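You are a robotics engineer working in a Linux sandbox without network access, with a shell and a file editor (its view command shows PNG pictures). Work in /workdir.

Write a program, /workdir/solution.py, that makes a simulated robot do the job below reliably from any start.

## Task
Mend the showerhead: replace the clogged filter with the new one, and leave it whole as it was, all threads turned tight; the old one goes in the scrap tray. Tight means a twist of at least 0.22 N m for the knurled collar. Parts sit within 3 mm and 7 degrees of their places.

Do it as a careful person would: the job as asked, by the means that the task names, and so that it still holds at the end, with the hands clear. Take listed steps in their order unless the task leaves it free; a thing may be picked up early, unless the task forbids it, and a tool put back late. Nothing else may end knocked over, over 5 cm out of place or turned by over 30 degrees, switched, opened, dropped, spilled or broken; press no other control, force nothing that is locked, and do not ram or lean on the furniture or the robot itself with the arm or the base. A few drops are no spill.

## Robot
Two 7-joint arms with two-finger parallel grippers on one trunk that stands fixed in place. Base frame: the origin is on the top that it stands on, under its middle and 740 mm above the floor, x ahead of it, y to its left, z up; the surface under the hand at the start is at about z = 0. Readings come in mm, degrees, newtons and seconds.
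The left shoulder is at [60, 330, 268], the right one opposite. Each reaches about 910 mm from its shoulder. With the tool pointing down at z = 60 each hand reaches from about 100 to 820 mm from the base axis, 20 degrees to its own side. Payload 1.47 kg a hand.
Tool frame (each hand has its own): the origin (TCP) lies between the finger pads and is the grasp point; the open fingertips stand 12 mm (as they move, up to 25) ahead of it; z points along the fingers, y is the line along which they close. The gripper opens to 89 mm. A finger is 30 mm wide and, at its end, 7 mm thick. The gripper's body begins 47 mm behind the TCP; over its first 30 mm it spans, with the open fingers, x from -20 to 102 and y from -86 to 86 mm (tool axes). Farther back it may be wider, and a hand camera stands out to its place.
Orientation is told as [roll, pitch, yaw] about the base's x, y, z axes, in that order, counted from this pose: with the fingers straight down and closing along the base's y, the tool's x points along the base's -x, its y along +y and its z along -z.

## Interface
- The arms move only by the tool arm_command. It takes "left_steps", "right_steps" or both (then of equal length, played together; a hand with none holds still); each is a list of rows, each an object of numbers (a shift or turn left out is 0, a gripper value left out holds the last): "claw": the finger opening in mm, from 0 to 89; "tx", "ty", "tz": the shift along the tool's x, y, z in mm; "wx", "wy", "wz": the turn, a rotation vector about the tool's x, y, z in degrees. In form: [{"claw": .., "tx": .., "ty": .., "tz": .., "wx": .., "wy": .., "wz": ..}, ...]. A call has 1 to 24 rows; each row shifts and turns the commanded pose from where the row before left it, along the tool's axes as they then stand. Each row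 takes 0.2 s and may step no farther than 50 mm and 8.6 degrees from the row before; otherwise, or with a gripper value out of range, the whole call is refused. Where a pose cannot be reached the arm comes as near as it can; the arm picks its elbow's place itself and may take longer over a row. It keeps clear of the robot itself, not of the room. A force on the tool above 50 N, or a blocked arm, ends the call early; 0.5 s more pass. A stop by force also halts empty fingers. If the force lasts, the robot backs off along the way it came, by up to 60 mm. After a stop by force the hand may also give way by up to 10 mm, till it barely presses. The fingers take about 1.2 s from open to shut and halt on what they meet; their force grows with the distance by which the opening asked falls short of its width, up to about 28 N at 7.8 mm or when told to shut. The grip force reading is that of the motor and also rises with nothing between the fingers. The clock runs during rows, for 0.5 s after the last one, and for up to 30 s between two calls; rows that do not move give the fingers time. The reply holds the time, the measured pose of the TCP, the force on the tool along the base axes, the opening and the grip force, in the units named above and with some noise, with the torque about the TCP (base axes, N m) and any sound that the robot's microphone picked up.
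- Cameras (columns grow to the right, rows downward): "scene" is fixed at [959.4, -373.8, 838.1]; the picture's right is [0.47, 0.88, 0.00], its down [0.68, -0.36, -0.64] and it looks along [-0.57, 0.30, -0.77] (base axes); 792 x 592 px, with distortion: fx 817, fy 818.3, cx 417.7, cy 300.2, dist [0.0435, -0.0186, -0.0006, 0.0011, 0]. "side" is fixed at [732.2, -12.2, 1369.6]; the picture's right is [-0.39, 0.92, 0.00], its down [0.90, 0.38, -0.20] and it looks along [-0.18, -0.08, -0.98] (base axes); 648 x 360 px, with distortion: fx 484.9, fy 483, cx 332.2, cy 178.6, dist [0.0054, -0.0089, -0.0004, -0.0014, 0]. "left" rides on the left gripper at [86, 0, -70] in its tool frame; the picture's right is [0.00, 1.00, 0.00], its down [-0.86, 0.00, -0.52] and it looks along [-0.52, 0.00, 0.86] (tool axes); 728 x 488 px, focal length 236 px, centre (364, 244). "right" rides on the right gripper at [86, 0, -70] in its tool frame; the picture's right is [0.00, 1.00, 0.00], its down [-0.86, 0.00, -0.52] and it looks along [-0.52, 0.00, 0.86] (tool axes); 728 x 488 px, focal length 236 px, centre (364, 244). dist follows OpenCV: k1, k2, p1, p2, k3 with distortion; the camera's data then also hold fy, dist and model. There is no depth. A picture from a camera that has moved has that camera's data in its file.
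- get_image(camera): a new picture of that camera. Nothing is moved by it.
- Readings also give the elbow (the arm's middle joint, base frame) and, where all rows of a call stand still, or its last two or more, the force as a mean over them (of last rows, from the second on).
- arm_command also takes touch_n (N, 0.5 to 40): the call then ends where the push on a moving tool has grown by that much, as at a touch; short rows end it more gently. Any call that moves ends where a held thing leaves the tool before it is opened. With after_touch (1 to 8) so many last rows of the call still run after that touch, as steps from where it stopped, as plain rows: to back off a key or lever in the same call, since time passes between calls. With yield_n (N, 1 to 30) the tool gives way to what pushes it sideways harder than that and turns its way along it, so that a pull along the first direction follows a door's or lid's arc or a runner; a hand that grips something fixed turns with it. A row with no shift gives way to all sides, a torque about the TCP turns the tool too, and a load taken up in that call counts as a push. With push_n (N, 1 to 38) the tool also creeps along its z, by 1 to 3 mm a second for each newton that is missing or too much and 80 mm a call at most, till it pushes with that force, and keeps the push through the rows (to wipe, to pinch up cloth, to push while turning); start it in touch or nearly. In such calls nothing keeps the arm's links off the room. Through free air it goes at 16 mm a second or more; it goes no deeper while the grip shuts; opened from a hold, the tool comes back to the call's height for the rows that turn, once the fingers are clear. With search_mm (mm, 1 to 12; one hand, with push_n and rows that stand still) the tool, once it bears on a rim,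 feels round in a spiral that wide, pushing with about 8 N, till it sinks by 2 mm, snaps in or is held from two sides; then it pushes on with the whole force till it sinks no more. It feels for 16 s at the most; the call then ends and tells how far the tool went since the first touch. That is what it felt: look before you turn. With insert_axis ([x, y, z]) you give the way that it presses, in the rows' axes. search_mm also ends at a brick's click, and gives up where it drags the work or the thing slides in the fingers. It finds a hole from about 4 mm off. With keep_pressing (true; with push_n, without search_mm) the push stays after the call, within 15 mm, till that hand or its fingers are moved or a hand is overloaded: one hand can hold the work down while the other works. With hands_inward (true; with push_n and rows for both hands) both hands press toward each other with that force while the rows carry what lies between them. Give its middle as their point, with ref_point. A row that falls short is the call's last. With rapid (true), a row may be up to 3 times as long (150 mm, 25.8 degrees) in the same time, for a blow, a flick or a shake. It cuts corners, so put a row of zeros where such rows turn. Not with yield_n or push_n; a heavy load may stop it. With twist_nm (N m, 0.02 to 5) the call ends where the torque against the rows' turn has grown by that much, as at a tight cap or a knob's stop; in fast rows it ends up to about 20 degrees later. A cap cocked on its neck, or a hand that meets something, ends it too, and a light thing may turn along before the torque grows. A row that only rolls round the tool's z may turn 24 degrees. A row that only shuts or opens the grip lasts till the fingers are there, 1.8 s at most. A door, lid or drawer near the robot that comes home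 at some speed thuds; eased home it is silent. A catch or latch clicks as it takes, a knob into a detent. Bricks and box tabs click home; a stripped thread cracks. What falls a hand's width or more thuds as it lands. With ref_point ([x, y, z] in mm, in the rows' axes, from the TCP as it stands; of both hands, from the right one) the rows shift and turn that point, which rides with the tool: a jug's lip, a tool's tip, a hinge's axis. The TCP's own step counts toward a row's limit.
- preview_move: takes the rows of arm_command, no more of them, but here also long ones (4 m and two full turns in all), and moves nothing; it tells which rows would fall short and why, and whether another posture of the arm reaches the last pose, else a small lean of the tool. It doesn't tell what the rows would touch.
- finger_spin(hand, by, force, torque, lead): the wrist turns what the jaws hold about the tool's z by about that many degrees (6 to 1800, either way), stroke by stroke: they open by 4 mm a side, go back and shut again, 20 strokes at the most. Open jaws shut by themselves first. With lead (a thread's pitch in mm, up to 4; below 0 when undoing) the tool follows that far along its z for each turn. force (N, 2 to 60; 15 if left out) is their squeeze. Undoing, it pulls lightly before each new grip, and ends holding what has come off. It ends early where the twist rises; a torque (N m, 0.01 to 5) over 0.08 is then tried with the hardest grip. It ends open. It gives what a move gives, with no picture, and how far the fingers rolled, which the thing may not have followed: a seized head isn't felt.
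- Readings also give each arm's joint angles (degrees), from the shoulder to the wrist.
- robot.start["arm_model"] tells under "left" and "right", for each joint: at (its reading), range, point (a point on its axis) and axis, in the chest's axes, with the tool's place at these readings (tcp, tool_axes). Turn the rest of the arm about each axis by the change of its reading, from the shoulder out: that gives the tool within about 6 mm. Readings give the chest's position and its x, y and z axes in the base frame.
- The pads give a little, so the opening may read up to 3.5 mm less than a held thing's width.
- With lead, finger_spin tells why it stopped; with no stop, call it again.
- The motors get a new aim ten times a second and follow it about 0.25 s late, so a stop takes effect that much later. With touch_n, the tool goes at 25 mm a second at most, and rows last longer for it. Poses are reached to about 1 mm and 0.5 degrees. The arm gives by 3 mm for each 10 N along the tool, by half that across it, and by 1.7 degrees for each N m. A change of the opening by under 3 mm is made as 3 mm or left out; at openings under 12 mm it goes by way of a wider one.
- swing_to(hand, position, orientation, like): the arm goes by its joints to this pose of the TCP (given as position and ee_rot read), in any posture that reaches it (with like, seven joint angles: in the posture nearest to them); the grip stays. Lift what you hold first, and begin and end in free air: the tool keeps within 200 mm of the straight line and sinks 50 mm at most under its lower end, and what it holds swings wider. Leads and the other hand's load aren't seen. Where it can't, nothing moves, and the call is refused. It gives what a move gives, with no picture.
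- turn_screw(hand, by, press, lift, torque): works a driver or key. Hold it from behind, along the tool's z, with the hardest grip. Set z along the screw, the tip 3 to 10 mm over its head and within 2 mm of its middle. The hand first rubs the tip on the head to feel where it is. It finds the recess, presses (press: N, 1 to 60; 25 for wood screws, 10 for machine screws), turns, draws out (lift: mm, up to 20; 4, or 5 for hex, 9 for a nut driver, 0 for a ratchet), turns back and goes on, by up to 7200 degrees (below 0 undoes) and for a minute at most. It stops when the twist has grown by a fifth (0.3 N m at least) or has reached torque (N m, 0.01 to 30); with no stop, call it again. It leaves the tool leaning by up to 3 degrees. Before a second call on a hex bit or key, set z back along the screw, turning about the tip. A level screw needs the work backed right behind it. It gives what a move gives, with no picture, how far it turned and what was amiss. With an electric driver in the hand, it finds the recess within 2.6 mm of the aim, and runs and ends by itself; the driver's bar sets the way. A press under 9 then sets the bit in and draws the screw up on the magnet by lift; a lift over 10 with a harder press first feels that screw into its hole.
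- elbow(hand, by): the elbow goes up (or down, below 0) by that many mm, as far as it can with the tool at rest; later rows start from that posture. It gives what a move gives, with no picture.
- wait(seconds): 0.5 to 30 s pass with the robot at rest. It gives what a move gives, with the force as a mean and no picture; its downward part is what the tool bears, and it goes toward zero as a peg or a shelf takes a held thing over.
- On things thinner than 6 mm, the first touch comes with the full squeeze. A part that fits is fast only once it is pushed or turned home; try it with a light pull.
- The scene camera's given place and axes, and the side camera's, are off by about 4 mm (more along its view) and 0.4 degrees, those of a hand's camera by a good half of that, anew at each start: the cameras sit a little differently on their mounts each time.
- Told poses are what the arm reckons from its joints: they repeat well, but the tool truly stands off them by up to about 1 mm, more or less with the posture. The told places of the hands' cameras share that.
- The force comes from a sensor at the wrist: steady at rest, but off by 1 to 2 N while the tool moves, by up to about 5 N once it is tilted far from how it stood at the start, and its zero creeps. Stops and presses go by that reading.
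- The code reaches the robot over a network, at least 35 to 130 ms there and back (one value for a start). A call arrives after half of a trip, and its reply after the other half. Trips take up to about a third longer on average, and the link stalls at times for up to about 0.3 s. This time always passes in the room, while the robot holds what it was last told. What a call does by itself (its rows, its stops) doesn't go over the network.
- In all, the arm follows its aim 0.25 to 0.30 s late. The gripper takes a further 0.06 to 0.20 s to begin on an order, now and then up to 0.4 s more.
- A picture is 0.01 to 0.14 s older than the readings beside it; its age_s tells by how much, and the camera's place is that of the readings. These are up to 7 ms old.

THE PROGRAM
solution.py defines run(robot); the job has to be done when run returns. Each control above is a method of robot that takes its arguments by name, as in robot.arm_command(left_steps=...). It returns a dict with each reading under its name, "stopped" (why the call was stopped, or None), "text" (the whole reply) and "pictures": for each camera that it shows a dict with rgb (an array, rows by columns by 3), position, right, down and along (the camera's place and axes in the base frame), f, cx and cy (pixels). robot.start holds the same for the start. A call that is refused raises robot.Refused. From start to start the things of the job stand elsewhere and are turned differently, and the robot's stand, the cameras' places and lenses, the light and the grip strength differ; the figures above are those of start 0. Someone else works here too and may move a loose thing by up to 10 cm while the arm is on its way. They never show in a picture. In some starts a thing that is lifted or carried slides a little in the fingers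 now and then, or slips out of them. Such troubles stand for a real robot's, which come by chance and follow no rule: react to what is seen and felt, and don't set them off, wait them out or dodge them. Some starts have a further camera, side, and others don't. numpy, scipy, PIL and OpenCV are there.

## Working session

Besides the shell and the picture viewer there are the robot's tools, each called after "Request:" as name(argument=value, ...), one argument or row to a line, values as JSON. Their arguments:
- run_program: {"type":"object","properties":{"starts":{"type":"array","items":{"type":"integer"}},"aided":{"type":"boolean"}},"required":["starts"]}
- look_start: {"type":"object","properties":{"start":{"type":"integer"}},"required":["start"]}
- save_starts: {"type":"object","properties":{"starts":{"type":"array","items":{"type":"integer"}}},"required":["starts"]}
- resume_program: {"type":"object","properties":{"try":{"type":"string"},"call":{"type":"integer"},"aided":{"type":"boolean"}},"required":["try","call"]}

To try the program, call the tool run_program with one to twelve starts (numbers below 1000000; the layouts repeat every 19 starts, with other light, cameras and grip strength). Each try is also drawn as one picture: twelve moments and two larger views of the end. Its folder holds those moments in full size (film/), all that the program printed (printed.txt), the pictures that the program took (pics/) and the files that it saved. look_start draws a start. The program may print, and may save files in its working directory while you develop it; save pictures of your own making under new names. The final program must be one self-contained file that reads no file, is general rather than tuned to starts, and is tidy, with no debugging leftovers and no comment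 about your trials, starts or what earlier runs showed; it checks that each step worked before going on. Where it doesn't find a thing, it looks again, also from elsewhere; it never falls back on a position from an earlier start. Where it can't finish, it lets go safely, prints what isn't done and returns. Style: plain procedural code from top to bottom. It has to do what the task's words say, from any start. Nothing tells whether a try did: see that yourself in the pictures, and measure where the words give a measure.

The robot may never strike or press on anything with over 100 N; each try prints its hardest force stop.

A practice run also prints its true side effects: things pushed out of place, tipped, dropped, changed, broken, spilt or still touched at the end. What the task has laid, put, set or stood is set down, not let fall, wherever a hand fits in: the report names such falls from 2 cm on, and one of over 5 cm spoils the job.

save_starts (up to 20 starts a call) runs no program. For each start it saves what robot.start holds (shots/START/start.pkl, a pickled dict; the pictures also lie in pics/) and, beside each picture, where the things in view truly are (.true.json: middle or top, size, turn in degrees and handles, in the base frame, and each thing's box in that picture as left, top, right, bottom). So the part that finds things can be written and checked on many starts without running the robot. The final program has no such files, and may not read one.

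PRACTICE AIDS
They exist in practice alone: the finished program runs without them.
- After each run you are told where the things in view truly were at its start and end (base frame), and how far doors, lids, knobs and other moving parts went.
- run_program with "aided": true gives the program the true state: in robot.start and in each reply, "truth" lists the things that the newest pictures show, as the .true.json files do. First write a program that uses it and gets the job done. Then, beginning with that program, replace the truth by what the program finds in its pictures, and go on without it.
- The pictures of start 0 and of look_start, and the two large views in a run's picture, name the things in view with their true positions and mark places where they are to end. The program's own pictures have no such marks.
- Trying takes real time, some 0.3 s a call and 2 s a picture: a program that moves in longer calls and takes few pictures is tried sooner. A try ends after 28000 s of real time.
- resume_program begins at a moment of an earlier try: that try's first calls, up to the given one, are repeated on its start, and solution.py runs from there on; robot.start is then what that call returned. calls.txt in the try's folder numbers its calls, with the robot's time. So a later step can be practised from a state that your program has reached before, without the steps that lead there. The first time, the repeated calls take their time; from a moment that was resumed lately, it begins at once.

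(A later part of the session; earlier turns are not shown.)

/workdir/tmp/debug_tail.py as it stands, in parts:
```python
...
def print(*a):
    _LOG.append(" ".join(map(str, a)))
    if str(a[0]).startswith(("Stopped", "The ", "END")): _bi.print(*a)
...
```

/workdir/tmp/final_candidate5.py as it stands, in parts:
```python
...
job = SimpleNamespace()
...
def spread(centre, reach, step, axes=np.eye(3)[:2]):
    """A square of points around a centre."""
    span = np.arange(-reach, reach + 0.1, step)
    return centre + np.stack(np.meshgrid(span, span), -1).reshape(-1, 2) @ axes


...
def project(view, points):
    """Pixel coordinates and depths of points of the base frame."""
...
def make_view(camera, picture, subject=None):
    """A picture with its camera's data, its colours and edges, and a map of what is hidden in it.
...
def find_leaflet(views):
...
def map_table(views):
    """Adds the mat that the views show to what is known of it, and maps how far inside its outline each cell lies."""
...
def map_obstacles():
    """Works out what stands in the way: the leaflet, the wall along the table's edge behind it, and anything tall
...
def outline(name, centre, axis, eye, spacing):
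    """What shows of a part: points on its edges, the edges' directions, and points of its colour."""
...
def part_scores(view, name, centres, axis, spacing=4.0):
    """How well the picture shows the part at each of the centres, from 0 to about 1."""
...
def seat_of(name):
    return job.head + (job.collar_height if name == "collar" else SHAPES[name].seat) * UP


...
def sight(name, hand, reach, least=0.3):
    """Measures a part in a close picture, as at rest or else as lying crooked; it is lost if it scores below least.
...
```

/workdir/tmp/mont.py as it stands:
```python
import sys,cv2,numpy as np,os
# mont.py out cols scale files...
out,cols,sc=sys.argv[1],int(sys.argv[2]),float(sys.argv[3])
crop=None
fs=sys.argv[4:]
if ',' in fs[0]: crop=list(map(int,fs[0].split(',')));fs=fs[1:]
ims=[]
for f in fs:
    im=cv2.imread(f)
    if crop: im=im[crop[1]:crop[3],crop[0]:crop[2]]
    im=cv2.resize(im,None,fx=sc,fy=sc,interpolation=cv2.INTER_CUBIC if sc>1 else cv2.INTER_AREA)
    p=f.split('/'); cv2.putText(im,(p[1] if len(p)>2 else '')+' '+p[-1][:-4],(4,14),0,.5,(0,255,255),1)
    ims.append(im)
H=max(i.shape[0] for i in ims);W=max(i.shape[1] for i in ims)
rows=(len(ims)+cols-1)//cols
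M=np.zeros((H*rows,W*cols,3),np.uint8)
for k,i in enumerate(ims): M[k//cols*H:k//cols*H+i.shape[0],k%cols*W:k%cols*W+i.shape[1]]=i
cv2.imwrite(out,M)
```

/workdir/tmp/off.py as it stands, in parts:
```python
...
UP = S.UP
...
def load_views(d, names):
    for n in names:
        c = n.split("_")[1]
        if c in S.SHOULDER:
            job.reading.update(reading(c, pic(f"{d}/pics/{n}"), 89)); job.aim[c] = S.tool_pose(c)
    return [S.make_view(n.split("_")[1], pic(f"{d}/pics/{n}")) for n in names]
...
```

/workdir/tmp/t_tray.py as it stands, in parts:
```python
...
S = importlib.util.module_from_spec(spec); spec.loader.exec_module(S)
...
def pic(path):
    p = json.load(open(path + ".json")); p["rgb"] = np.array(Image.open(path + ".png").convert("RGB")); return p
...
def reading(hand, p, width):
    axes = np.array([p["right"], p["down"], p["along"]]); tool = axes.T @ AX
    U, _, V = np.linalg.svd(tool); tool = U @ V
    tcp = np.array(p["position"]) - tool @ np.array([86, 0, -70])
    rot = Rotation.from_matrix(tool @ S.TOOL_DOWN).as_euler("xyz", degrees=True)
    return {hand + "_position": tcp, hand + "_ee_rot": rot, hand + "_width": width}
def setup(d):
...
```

View /workdir/runs/067_start607/film.png

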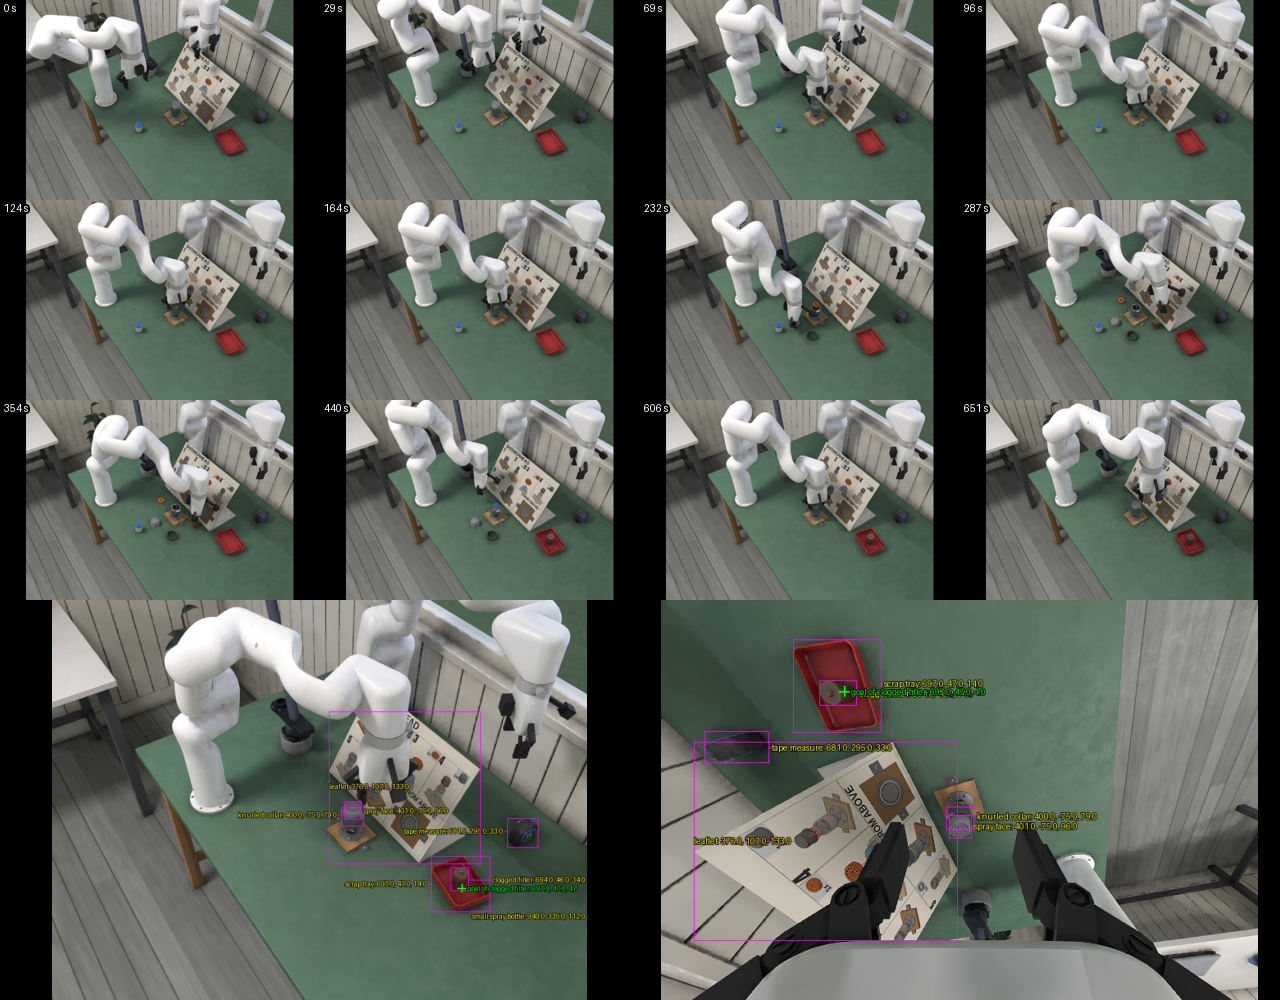

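View /workdir/runs/067_start601/film.png

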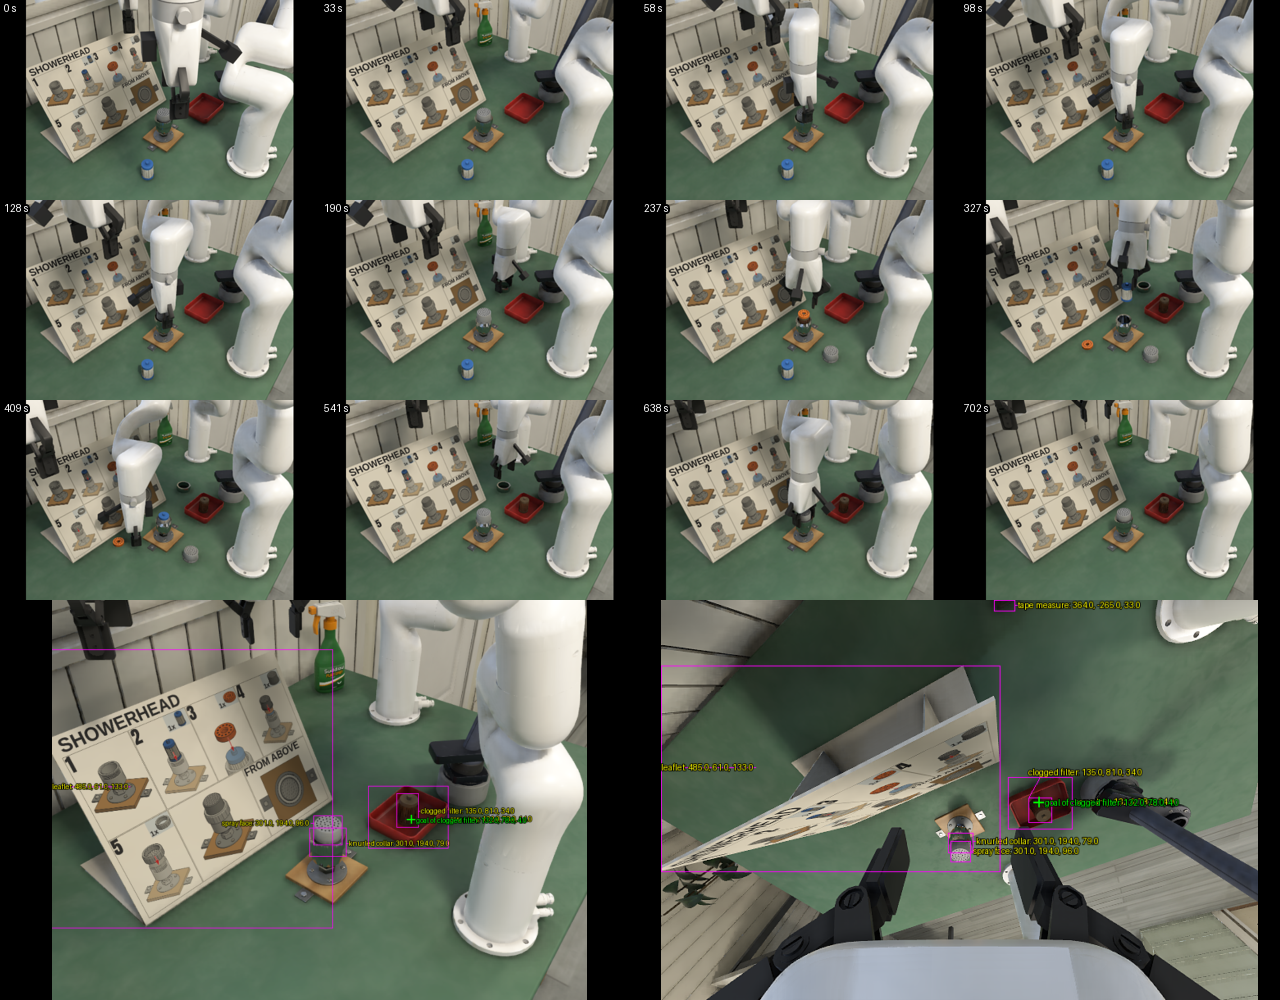

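Request:
run_program(
  starts=[612,613,614,615,616,617,618,619,620,621,622,623],
)

```text
start 612: the program ran to its end; ended at 583 s after 309 calls; force stops 0; side effects: none; picture: runs/068_start612/film.png
truly, at the start (base frame, mm): new filter middle [191.0, 242.0, 30.0], turned -161.0 degrees; spray face middle [225.0, 50.0, 96.0], turned -90.0 degrees; knurled collar middle [225.0, 50.0, 79.0], turned -90.0 degrees; scrap tray top [156.0, -106.0, 4.0], turned -72.0 degrees; leaflet middle [488.0, 51.0, 133.0], turned -86.0 degrees; scrap tray middle [156.0, -106.0, 14.0], turned -72.0 degrees; tape measure middle [595.0, -230.0, 33.0], turned -3.0 degrees
truly, at the end (base frame, mm): spray face middle [225.0, 49.0, 96.0], turned -90.0 degrees; knurled collar middle [225.0, 50.0, 79.0], turned 22.0 degrees; clogged filter middle [157.0, -107.0, 34.0], turned -90.0 degrees; scrap tray top [156.0, -106.0, 4.0], turned -72.0 degrees; leaflet middle [488.0, 51.0, 133.0], turned -86.0 degrees; tape measure middle [595.0, -230.0, 33.0], turned -3.0 degrees
truly, parts that move: small spray bottle trigger turns from 0 (shut) to 20 (open) degrees: -0 at the start, -0 to -0 on the way, -0 at the end
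Trouble: the disc slipped out of the fingers.
The collar is tightened with 0.44 N m.
The new filter is in, the showerhead is whole and tight, and the clogged filter is in the scrap tray.

start 613: the program ran to its end; ended at 615 s after 313 calls; force stops 0; side effects: none; picture: runs/068_start613/film.png
truly, at the start (base frame, mm): new filter middle [147.0, 178.0, 30.0], turned -47.0 degrees; spray face middle [225.0, -100.0, 96.0], turned -90.0 degrees; knurled collar middle [225.0, -100.0, 79.0], turned -90.0 degrees; scrap tray top [254.0, -310.0, 4.0], turned -88.0 degrees; leaflet middle [548.0, -103.0, 133.0], turned -82.0 degrees; tape measure middle [595.0, -380.0, 33.0], turned -3.0 degrees; small spray bottle middle [635.0, -640.0, 112.0], turned -110.0 degrees; scrap tray middle [254.0, -310.0, 14.0], turned -88.0 degrees
truly, at the end (base frame, mm): spray face middle [225.0, -101.0, 96.0], turned -87.0 degrees; knurled collar middle [225.0, -100.0, 79.0], turned 22.0 degrees; clogged filter middle [256.0, -308.0, 34.0], turned -83.0 degrees; scrap tray top [254.0, -310.0, 4.0], turned -88.0 degrees; leaflet middle [548.0, -103.0, 133.0], turned -82.0 degrees; tape measure middle [595.0, -380.0, 33.0], turned -3.0 degrees
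Trouble: the old filter slipped out of the fingers.
The collar is tightened with 0.48 N m.
The new filter is in, the showerhead is whole and tight, and the clogged filter is in the scrap tray.

start 614: the program ran to its end; ended at 742 s after 404 calls; force stops 0; side effects: none; picture: runs/068_start614/film.png
truly, at the start (base frame, mm): new filter middle [221.0, 326.0, 30.0], turned -173.0 degrees; spray face middle [175.0, 0.0, 96.0], turned -90.0 degrees; knurled collar middle [175.0, 0.0, 79.0], turned -90.0 degrees; scrap tray top [91.0, -195.0, 4.0], turned -107.0 degrees; leaflet middle [463.0, 129.0, 133.0], turned -75.0 degrees; tape measure middle [545.0, -280.0, 33.0], turned -3.0 degrees; scrap tray middle [91.0, -195.0, 14.0], turned -107.0 degrees
truly, at the end (base frame, mm): spray face middle [175.0, -1.0, 96.0], turned -90.0 degrees; knurled collar middle [175.0, 0.0, 79.0], turned 24.0 degrees; clogged filter middle [96.0, -175.0, 34.0], turned 38.0 degrees; scrap tray top [91.0, -195.0, 4.0], turned -107.0 degrees; leaflet middle [463.0, 129.0, 133.0], turned -75.0 degrees; tape measure middle [545.0, -280.0, 33.0], turned -3.0 degrees; small spray bottle trigger middle [595.0, -511.0, 180.0], turned to -0.0 degrees (shut 0.0, open 20.0)
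truly, parts that move: small spray bottle trigger turns from 0 (shut) to 20 (open) degrees: -0 at the start, -0 to -0 on the way, -0 at the end
Trouble: the old filter slipped out of the fingers.
Trouble: the collar slipped out of the fingers.
Trouble: the collar slipped out of the fingers.
Trouble: the collar slipped out of the fingers.
The collar is tightened with 0.49 N m.
The new filter is in, the showerhead is whole and tight, and the clogged filter is in the scrap tray.

start 615: the program ran to its end; ended at 560 s after 301 calls; force stops 0; side effects: none; picture: runs/068_start615/film.png
truly, at the start (base frame, mm): new filter middle [227.0, -132.0, 30.0], turned -139.0 degrees; spray face middle [500.0, -75.0, 96.0], turned 0.0 degrees; knurled collar middle [500.0, -75.0, 79.0], turned 0.0 degrees; scrap tray top [696.0, -61.0, 4.0], turned 12.0 degrees; leaflet middle [394.0, 130.0, 133.0], turned -1.0 degrees
truly, at the end (base frame, mm): spray face middle [500.0, -75.0, 96.0], turned -1.0 degrees; knurled collar middle [500.0, -75.0, 79.0], turned 110.0 degrees; clogged filter middle [696.0, -59.0, 34.0], turned 0.0 degrees; scrap tray top [696.0, -61.0, 4.0], turned 12.0 degrees; leaflet middle [394.0, 130.0, 133.0], turned -1.0 degrees; scrap tray middle [696.0, -61.0, 14.0], turned 12.0 degrees
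The collar is tightened with 0.41 N m.
The new filter is in, the showerhead is whole and tight, and the clogged filter is in the scrap tray.

start 616: the program ran to its end; ended at 594 s after 284 calls; force stops 0; side effects: none; picture: runs/068_start616/film.png
truly, at the start (base frame, mm): new filter middle [216.0, -322.0, 30.0], turned 167.0 degrees; spray face middle [75.0, -100.0, 96.0], turned 90.0 degrees; knurled collar middle [75.0, -100.0, 79.0], turned 90.0 degrees; scrap tray top [196.0, 97.0, 4.0], turned 86.0 degrees; scrap tray middle [196.0, 97.0, 14.0], turned 86.0 degrees
truly, at the end (base frame, mm): spray face middle [76.0, -100.0, 96.0], turned 90.0 degrees; knurled collar middle [75.0, -100.0, 79.0], turned 179.0 degrees; clogged filter middle [203.0, 95.0, 34.0], turned 90.0 degrees; scrap tray top [196.0, 97.0, 4.0], turned 86.0 degrees; leaflet middle [-218.0, -222.0, 133.0], turned 71.0 degrees; scrap tray middle [196.0, 97.0, 14.0], turned 86.0 degrees; tape measure middle [-295.0, 180.0, 33.0], turned 177.0 degrees
The collar is tightened with 0.59 N m.
The new filter is in, the showerhead is whole and tight, and the clogged filter is in the scrap tray.

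start 617: the program ran to its end; ended at 558 s after 300 calls; force stops 0; side effects: none; picture: runs/068_start617/film.png
truly, at the start (base frame, mm): new filter middle [458.0, 262.0, 30.0], turned 102.0 degrees; spray face middle [301.0, 194.0, 96.0], turned -135.0 degrees; knurled collar middle [301.0, 194.0, 79.0], turned -135.0 degrees; scrap tray top [153.0, 94.0, 4.0], turned -165.0 degrees; leaflet middle [468.0, 9.0, 133.0], turned -145.0 degrees; tape measure middle [364.0, -265.0, 33.0], turned -48.0 degrees
truly, at the end (base frame, mm): spray face middle [301.0, 195.0, 96.0], turned -174.0 degrees; knurled collar middle [301.0, 194.0, 79.0], turned -23.0 degrees; clogged filter middle [153.0, 91.0, 34.0], turned -115.0 degrees; scrap tray top [153.0, 94.0, 4.0], turned -165.0 degrees; leaflet middle [468.0, 9.0, 133.0], turned -145.0 degrees; tape measure middle [364.0, -265.0, 33.0], turned -48.0 degrees; scrap tray middle [153.0, 94.0, 14.0], turned -165.0 degrees
truly, parts that move: small spray bottle trigger turns from 0 (shut) to 20 (open) degrees: -0 at the start, -0 to -0 on the way, -0 at the end
The collar is tightened with 0.55 N m.
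The new filter is in, the showerhead is whole and tight, and the clogged filter is in the scrap tray.

start 618: the program ran to its end; ended at 613 s after 306 calls; force stops 0; side effects: none; picture: runs/068_start618/film.png
truly, at the start (base frame, mm): new filter middle [194.0, -194.0, 30.0], turned -49.0 degrees; spray face middle [400.0, -75.0, 96.0], turned 0.0 degrees; knurled collar middle [400.0, -75.0, 79.0], turned 0.0 degrees; scrap tray top [649.0, -135.0, 4.0], turned -5.0 degrees; leaflet middle [347.0, 99.0, 133.0], turned -2.0 degrees
truly, at the end (base frame, mm): spray face middle [401.0, -75.0, 96.0], turned 0.0 degrees; knurled collar middle [400.0, -75.0, 79.0], turned 103.0 degrees; clogged filter middle [659.0, -139.0, 34.0], turned 0.0 degrees; scrap tray top [649.0, -135.0, 4.0], turned -5.0 degrees; scrap tray middle [649.0, -135.0, 14.0], turned -5.0 degrees; leaflet middle [347.0, 99.0, 133.0], turned -2.0 degrees; tape measure middle [681.0, 295.0, 33.0], turned 87.0 degrees
The collar is tightened with 0.47 N m.
The new filter is in, the showerhead is whole and tight, and the clogged filter is in the scrap tray.

start 619: the program ran to its end; ended at 600 s after 307 calls; force stops 0; side effects: none; picture: runs/068_start619/film.png
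truly, at the start (base frame, mm): new filter middle [319.0, 70.0, 30.0], turned -45.0 degrees; spray face middle [225.0, 0.0, 96.0], turned -90.0 degrees; knurled collar middle [225.0, 0.0, 79.0], turned -90.0 degrees; scrap tray top [88.0, -162.0, 4.0], turned -123.0 degrees; leaflet middle [532.0, 22.0, 133.0], turned -84.0 degrees; tape measure middle [595.0, -280.0, 33.0], turned -3.0 degrees; small spray bottle trigger middle [646.0, -511.0, 180.0], turned to -0.0 degrees (shut 0.0, open 20.0); small spray bottle middle [635.0, -540.0, 112.0], turned -110.0 degrees
truly, at the end (base frame, mm): spray face middle [226.0, 0.0, 96.0], turned -89.0 degrees; knurled collar middle [225.0, 0.0, 79.0], turned 27.0 degrees; clogged filter middle [100.0, -146.0, 34.0], turned -90.0 degrees; scrap tray top [88.0, -162.0, 4.0], turned -123.0 degrees; leaflet middle [532.0, 22.0, 133.0], turned -84.0 degrees; tape measure middle [595.0, -280.0, 33.0], turned -3.0 degrees; small spray bottle trigger middle [646.0, -511.0, 180.0], turned to -0.0 degrees (shut 0.0, open 20.0)
truly, parts that move: small spray bottle trigger turns from 0 (shut) to 20 (open) degrees: -0 at the start, -0 to -0 on the way, -0 at the end
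The collar is tightened with 0.46 N m.
The new filter is in, the showerhead is whole and tight, and the clogged filter is in the scrap tray.

start 620: the program ran to its end; ended at 550 s after 291 calls; force stops 0; side effects: none; picture: runs/068_start620/film.png
truly, at the start (base frame, mm): new filter middle [367.0, 342.0, 30.0], turned -140.0 degrees; spray face middle [301.0, 194.0, 96.0], turned -135.0 degrees; knurled collar middle [301.0, 194.0, 79.0], turned -135.0 degrees; scrap tray top [132.0, 78.0, 4.0], turned -137.0 degrees; leaflet middle [485.0, 61.0, 133.0], turned -140.0 degrees; tape measure middle [364.0, -265.0, 33.0], turned -48.0 degrees
truly, at the end (base frame, mm): spray face middle [301.0, 195.0, 96.0], turned -132.0 degrees; knurled collar middle [301.0, 194.0, 79.0], turned -24.0 degrees; clogged filter middle [134.0, 79.0, 34.0], turned -135.0 degrees; scrap tray top [132.0, 78.0, 4.0], turned -137.0 degrees; leaflet middle [485.0, 61.0, 133.0], turned -140.0 degrees; tape measure middle [364.0, -265.0, 33.0], turned -48.0 degrees; scrap tray middle [132.0, 78.0, 14.0], turned -137.0 degrees
truly, parts that move: small spray bottle trigger turns from 0 (shut) to 20 (open) degrees: -0 at the start, -0 to -0 on the way, -0 at the end
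The collar is tightened with 0.45 N m.
The new filter is in, the showerhead is whole and tight, and the clogged filter is in the scrap tray.

start 621: the program ran to its end; ended at 1028 s after 561 calls; force stops 0; side effects: none; picture: runs/068_start621/film.png
truly, at the start (base frame, mm): new filter middle [167.0, -162.0, 30.0], turned -67.0 degrees; spray face middle [500.0, -75.0, 96.0], turned 0.0 degrees; knurled collar middle [500.0, -75.0, 79.0], turned 0.0 degrees; scrap tray top [751.0, -78.0, 4.0], turned 20.0 degrees; leaflet middle [457.0, 165.0, 133.0], turned 13.0 degrees
truly, at the end (base frame, mm): spray face middle [501.0, -74.0, 96.0], turned 0.0 degrees; knurled collar middle [644.0, -313.0, 10.0], turned -159.0 degrees; clogged filter middle [749.0, -81.0, 34.0], turned 0.0 degrees; scrap tray top [751.0, -78.0, 4.0], turned 20.0 degrees; leaflet middle [457.0, 165.0, 133.0], turned 13.0 degrees; scrap tray middle [751.0, -78.0, 14.0], turned 20.0 degrees
Trouble: something lies on the place.
Trouble: something lies on the place.
Trouble: something lies on the place.
Trouble: the new filter did not go in.
Trouble: the collar was not between the jaws.
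Trouble: something lies on the place.
Trouble: something lies on the place.
Trouble: something lies on the place.
Trouble: something lies on the place.
Trouble: something lies on the place.
Trouble: something lies on the place.
Trouble: the collar lies otherwise than was thought.
Trouble: the collar is not where it was expected.
Trouble: the collar cannot be taken where it seems to be.
Trouble: the collar cannot be taken where it seems to be.
Trouble: the collar is not where it was expected.
Trouble: the collar cannot be taken where it seems to be.
Trouble: the collar cannot be taken where it seems to be.
Trouble: the collar cannot be taken where it seems to be.
Trouble: the collar cannot be taken where it seems to be.
Trouble: the collar cannot be taken where it seems to be.
Stopped: the collar was not found. Not done: putting the showerhead together with the new filter; getting the clogged filter into the scrap tray.

start 622: the program ran to its end; ended at 568 s after 286 calls; force stops 0; side effects: none; picture: runs/068_start622/film.png
truly, at the start (base frame, mm): new filter middle [272.0, 133.0, 30.0], turned -155.0 degrees; spray face middle [175.0, 50.0, 96.0], turned -90.0 degrees; knurled collar middle [175.0, 50.0, 79.0], turned -90.0 degrees; scrap tray top [172.0, -130.0, 4.0], turned -58.0 degrees; leaflet middle [492.0, 64.0, 133.0], turned -89.0 degrees; tape measure middle [545.0, -230.0, 33.0], turned -3.0 degrees
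truly, at the end (base frame, mm): spray face middle [175.0, 50.0, 96.0], turned -90.0 degrees; knurled collar middle [175.0, 50.0, 79.0], turned -8.0 degrees; clogged filter middle [174.0, -128.0, 34.0], turned -91.0 degrees; scrap tray top [172.0, -130.0, 4.0], turned -58.0 degrees; leaflet middle [492.0, 64.0, 133.0], turned -89.0 degrees; scrap tray middle [172.0, -130.0, 14.0], turned -58.0 degrees; tape measure middle [545.0, -230.0, 33.0], turned -3.0 degrees
The collar is tightened with 0.71 N m.
The new filter is in, the showerhead is whole and tight, and the clogged filter is in the scrap tray.

start 623: the program ran to its end; ended at 660 s after 358 calls; force stops 0; side effects: none; picture: runs/068_start623/film.png
truly, at the start (base frame, mm): new filter middle [94.0, -16.0, 30.0], turned 52.0 degrees; spray face middle [275.0, -250.0, 96.0], turned -90.0 degrees; knurled collar middle [275.0, -250.0, 79.0], turned -90.0 degrees; scrap tray top [237.0, -547.0, 4.0], turned -103.0 degrees; leaflet middle [573.0, -241.0, 133.0], turned -91.0 degrees; scrap tray middle [237.0, -547.0, 14.0], turned -103.0 degrees
truly, at the end (base frame, mm): spray face middle [276.0, -250.0, 96.0], turned -90.0 degrees; knurled collar middle [275.0, -250.0, 79.0], turned 12.0 degrees; clogged filter middle [245.0, -520.0, 34.0], turned -50.0 degrees; scrap tray top [237.0, -547.0, 4.0], turned -103.0 degrees; leaflet middle [573.0, -241.0, 133.0], turned -91.0 degrees
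Trouble: the new filter slipped out of the fingers.
Trouble: the new filter lies otherwise than was thought.
The collar is tightened with 0.41 N m.
The new filter is in, the showerhead is whole and tight, and the clogged filter is in the scrap tray.
```

View /workdir/runs/068_start621/film.png

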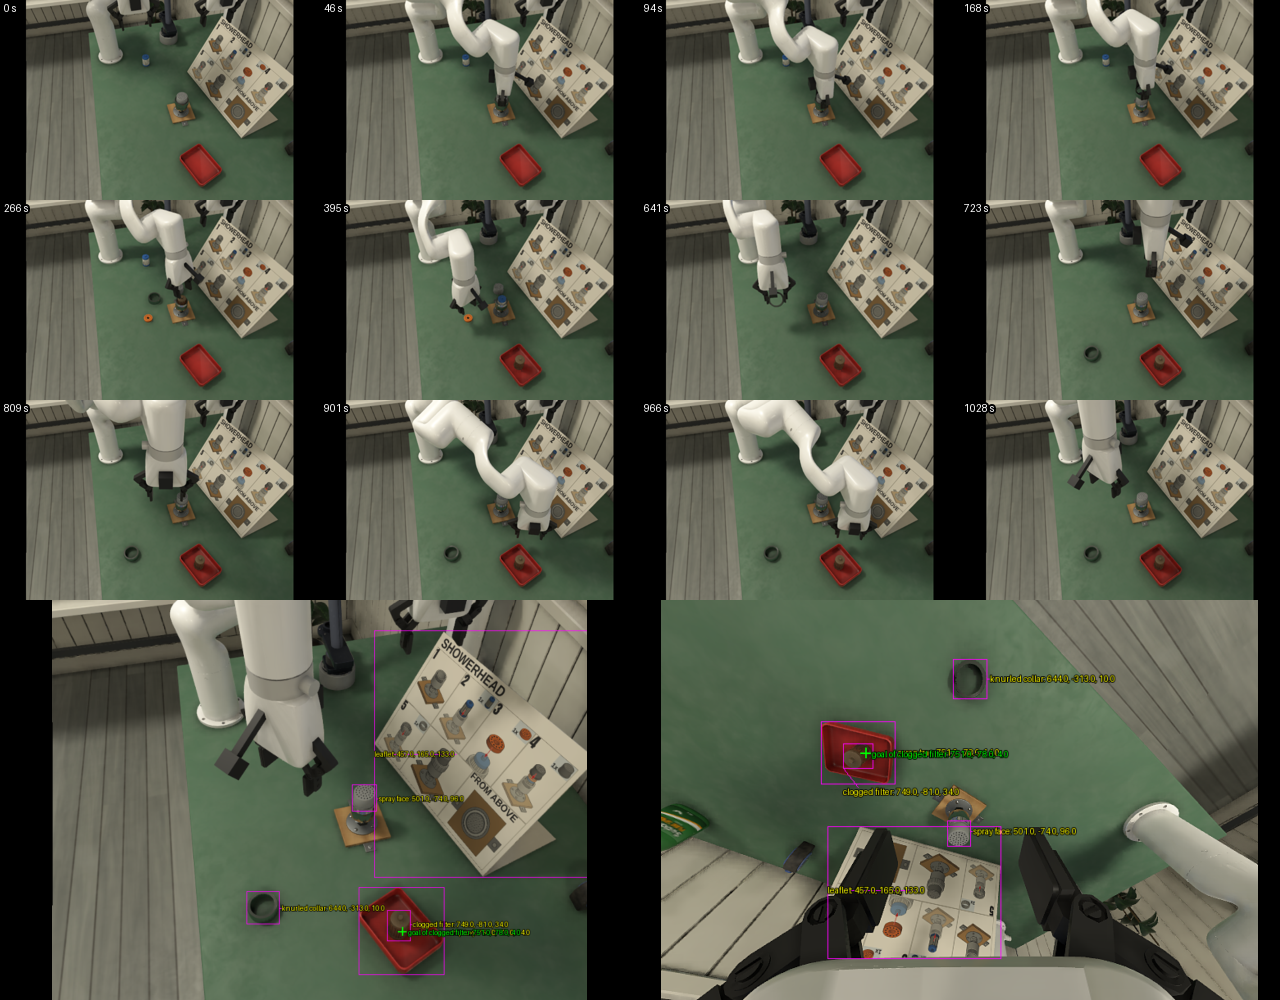

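```bash
cd /workdir && ls runs/068_start621/pics/*.png | sed 's/.*\///; s/.png//' | tr '\n' ' '
```

```text
000_left 000_right 000_scene 000_side 007_scene 008_right 009_left 010_side 011_scene 012_right 013_left 014_side 022_right 025_right 029_right 033_right 037_right 097_right 103_right 110_right 120_right 132_right 137_right 145_right 154_right 158_right 164_right 171_right 179_right 181_scene 182_side 187_right 195_right 199_right 207_right 211_right 215_right 221_right 226_right 233_right 237_right 243_right 249_right 255_right 260_right 266_right 268_right 274_right 281_right 285_right 293_right 295_right 300_right 307_right 311_right 319_right 320_scene 321_right 322_left 323_side 328_right 333_right 338_right 344_right 348_right 353_right 357_right 362_right 367_right 373_right 378_right 386_right 397_right 401_right 410_right 415_right 417_scene 418_right 419_left 420_side 425_right 429_scene 430_right 431_left 432_side 437_right 438_scene 439_right 440_left 441_side 452_scene 453_right 454_left 455_side 461_right 464_scene 465_right 466_left 467_side 473_right 474_scene 475_right 476_left 477_side 480_scene 481_right 482_left 483_side 488_right 493_right 497_scene 498_right 499_left 500_side 506_right 509_scene 510_right 511_left 512_side 517_right 518_scene 519_right 520_left 521_side 532_scene 533_right 534_left 535_side 540_right 541_scene 542_right 543_left 544_side 547_scene 548_right 549_left 550_side 556_right 557_scene 558_right 559_left 560_side 563_scene 564_right 565_left 566_side 571_right 572_scene 573_right 574_left 575_side 579_scene 580_right 581_left 582_side 588_right 592_scene 593_right 594_left 595_side 600_right 601_scene 602_right 603_left 604_side 
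```

```bash
cd /workdir && d=runs/068_start621/pics; python3 tmp/mont.py tmp/m0.png 4 0.8 120,0,610,420 $(for n in 097 120 154 158 164 295 307 311 319 328 333 338; do echo $d/${n}_right.png; done); python3 tmp/mont.py tmp/m1.png 4 0.8 120,0,610,420 $(for n in 344 348 353 357 362 367 373 378 386 397 401 410 415 425 437 461; do echo $d/${n}_right.png; done)
```

```text
(no output)
```

View /workdir/tmp/m0.png

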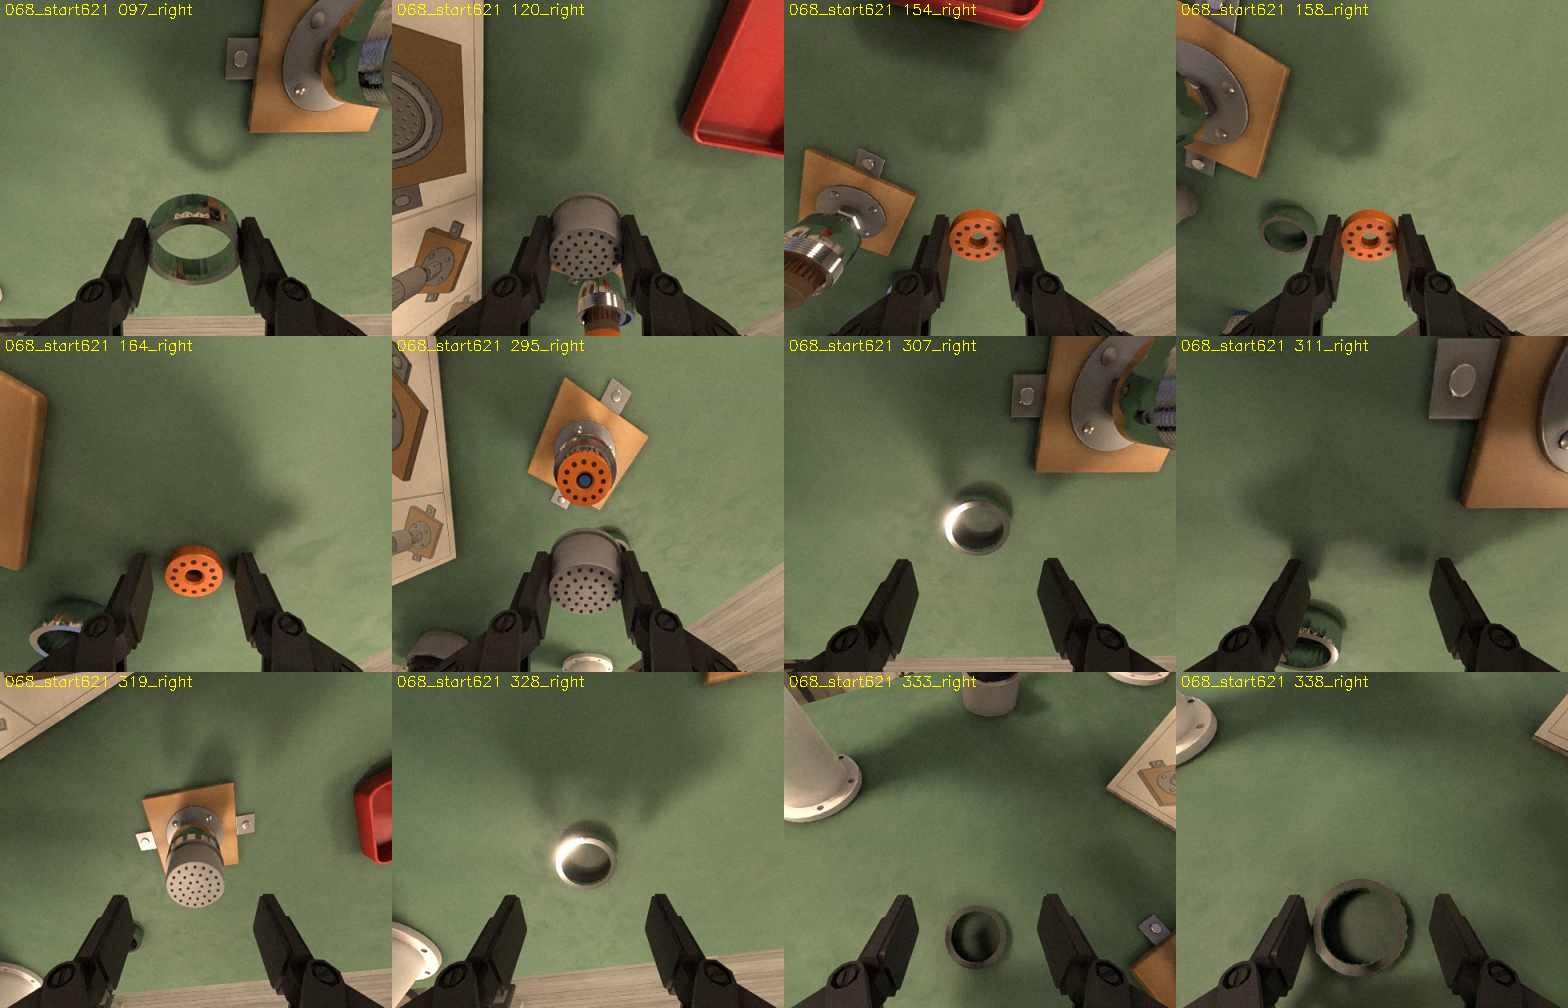

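View /workdir/tmp/m1.png

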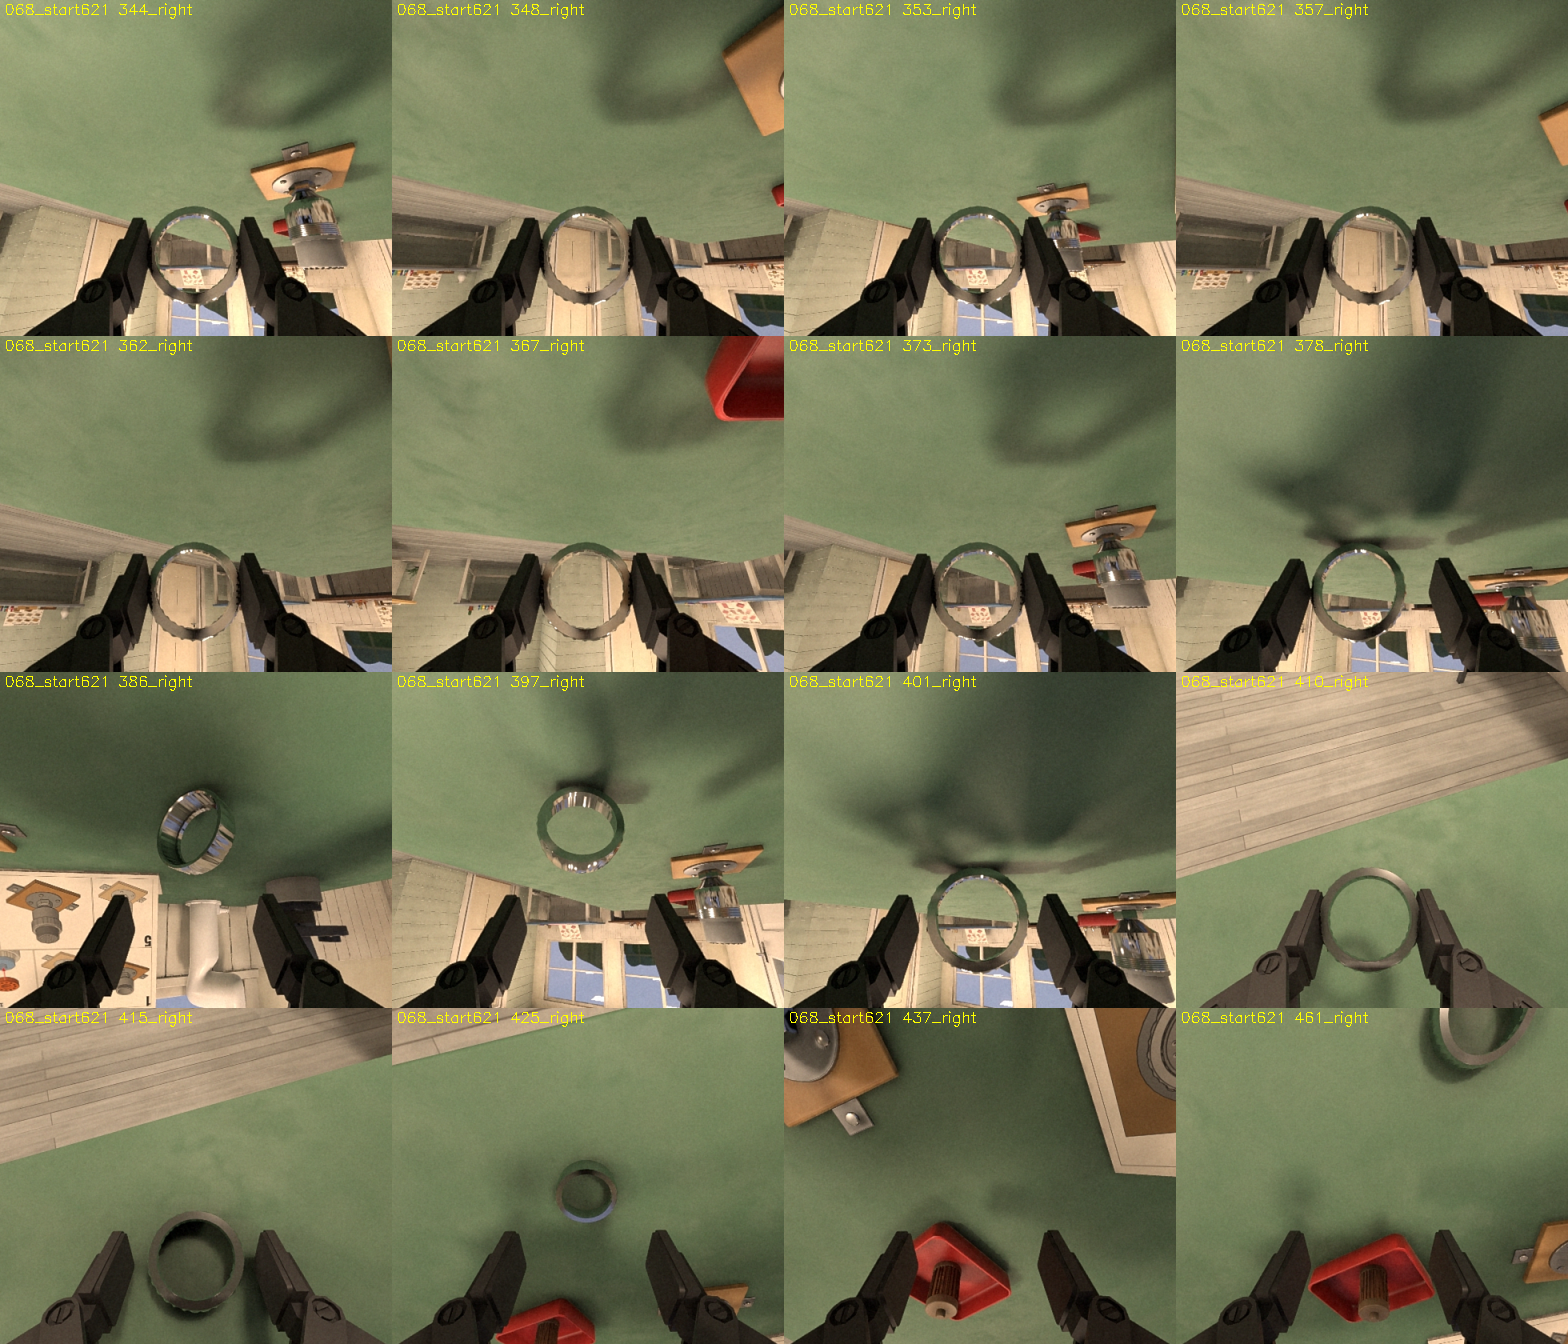

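```bash
cd /workdir && cat > tmp/t_621.py <<'EOF'
exec(open("/workdir/tmp/off.py").read())
d = "/workdir/runs/068_start621"
first = setup(d); S.map_obstacles(); v = load_views(d, ["007_scene", "008_right", "009_left", "010_side"]); S.map_table(v)
job.head, job.tray, job.leaflet, job.hand = np.array([500., -75, 0]), np.array([751., -78, 20]), S.find_leaflet(first + v), "right"
P = job.parts
for n in ("new filter", "disc", "face"): P[n].where, P[n].centre = "head", S.seat_of(n)
P["old filter"].where, P["old filter"].centre = "tray", np.array([749, -81, 34.])
P["collar"].where, P["collar"].centre = "table", np.array([644, -313, 10.2]); S.map_obstacles()
bf = S.best_fit
def best_fit(*a, **k):
    r = bf(*a, **k); print("     fit", round(float(r[0]), 2), r[1].round(1), r[2].round(2)); return r
S.best_fit = best_fit
def view_of(n, width, subject):
    p = pic(f"{d}/pics/{n}_right"); job.reading.update(reading("right", p, width)); return S.make_view("right", p, subject)
def ground(view, px, z):
    ray = np.array([(px[0] - view.cx) / view.fx, (px[1] - view.cy) / view.fy, 1]) @ view.axes
    return view.eye + ray * (z - view.eye[2]) / ray[2]
def draw(view, name, poses):
    im = view.rgb.copy(); px0 = S.project(view, poses[0][0][None])[0][0]; k = 4; x0, y0 = int(px0[0] - 75), int(px0[1] - 75)
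    im = cv2.resize(np.pad(im, ((80, 80), (80, 80), (0, 0)))[y0 + 80:y0 + 230, x0 + 80:x0 + 230], None, fx=k, fy=k, interpolation=cv2.INTER_CUBIC).clip(0, 255).astype(np.uint8)
    for (c, a), col in zip(poses, ((255, 0, 0), (0, 255, 255))):
        for q in S.project(view, c + S.outline(name, c, a, view.eye, 5)[0])[0]: cv2.circle(im, (int((q[0] - x0 + .5) * k), int((q[1] - y0 + .5) * k)), 1, col, -1)
    return im
if __name__ == "__main__":
  ims = []
  for n, px, least, reach in ((328, (362, 235), 0.45, 24), (333, (360, 330), 0.3, 24), (338, (355, 318), 0.3, 8), (415, (364, 322), 0.3, 24), (425, (362, 232), 0.45, 24), (307, (360, 232), 0.3, 24)):
    c = P["collar"]; c.where = "table"; view = view_of(n, 76, "collar"); c.centre, c.axis = ground(view, px, 10.2), UP
    print(n, "tcp", view.tcp.round(), "pitch", job.reading["right_ee_rot"].round(), "guess", c.centre.round())
    S.close_look = lambda hand, name: view
    try: S.sight("collar", "right", reach, least); print("  ->", c.centre.round(1), c.axis.round(2))
    except S.Trouble as t: print("  ->", t)
    c.where = "table"; cc = c.centre
    fits = [bf(view, "collar", [(S.spread(cc, 10, 1), w * UP)], (3, 3, 0.4, 1, 1, 6)) for w in (1, -1)]
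    print("   raw up/down", [round(float(S.part_scores(view, "collar", f[1][None], f[2], 2)[0]), 2) for f in fits], [f[1].round(1) for f in fits])
    ims.append(draw(view, "collar", [fits[0][1:]]))
  Image.fromarray(np.vstack([np.hstack(ims[:3]), np.hstack(ims[3:])])).save("/workdir/tmp/m2.png")
EOF
python3 tmp/t_621.py
```

```text
328 tcp [ 353. -231.  100.] pitch [  -0.    0. -100.] guess [ 351. -234.   10.]
     fit 0.64 [ 349.1 -228.6   10.2] [-0.  0. -1.]
     fit 0.66 [ 349.1 -228.7   10.3] [-0.02  0.06 -1.  ]
  -> [ 349.1 -228.6   10.2] [-0.  0. -1.]
   raw up/down [0.61, 0.68] [array([ 351.7, -233.8,   10.3]), array([ 348.9, -228.6,   10.1])]
333 tcp [ 358. -236.   96.] pitch [  0.  55. -30.] guess [ 353. -236.   10.]
     fit 0.78 [ 352.2 -236.3   10.3] [-0.  0.  1.]
  -> [ 352.2 -236.3   10.3] [-0.  0.  1.]
   raw up/down [0.78, 0.64] [array([ 352.2, -236.3,   10.3]), array([ 353.8, -230.4,   10.3])]
338 tcp [ 363. -234.   27.] pitch [  0.  55. -30.] guess [ 355. -235.   10.]
     fit 0.62 [ 353.2 -235.9   10.3] [ 0.01 -0.    1.  ]
  -> [ 353.2 -235.9   10.3] [ 0.01 -0.    1.  ]
   raw up/down [0.63, 0.58] [array([ 353.3, -235.8,   10.4]), array([ 354.9, -231.6,   10.3])]
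415 tcp [ 648. -306.   25.] pitch [-0. 49. 71.] guess [ 647. -309.   10.]
     fit 0.08 [ 644.7 -313.    10.3] [-0.    0.01  1.  ]
     fit 0.08 [ 645.  -313.3   13.2] [ 0.02 -0.03  1.  ]
  -> the collar is not where it was expected
   raw up/down [0.08, 0.04] [array([ 644.7, -313. ,   10.3]), array([ 645.2, -308.5,   10.2])]
425 tcp [ 645. -314.  100.] pitch [-0. -0. 80.] guess [ 646. -314.   10.]
     fit 0.09 [ 645.3 -315.    10.5] [-0.01 -0.01  1.  ]
     fit 0.09 [ 645.3 -315.7   11.8] [-0.01 -0.    1.  ]
  -> the collar is not where it was expected
   raw up/down [0.09, 0.05] [array([ 645.3, -315. ,   10.5]), array([ 651.4, -316.8,   10.2])]
307 tcp [ 404. -171.   92.] pitch [  0.  -0. -90.] guess [ 402. -167.   10.]
     fit 0.58 [ 403.5 -170.1   10.3] [0.01 0.01 1.  ]
     fit 0.58 [ 403.4 -169.6   11.2] [0.02 0.01 1.  ]
  -> [ 403.5 -170.1   10.3] [0.01 0.01 1.  ]
   raw up/down [0.58, 0.56] [array([ 403.4, -170.1,   10.5]), array([ 402.7, -166.7,   10.3])]
```

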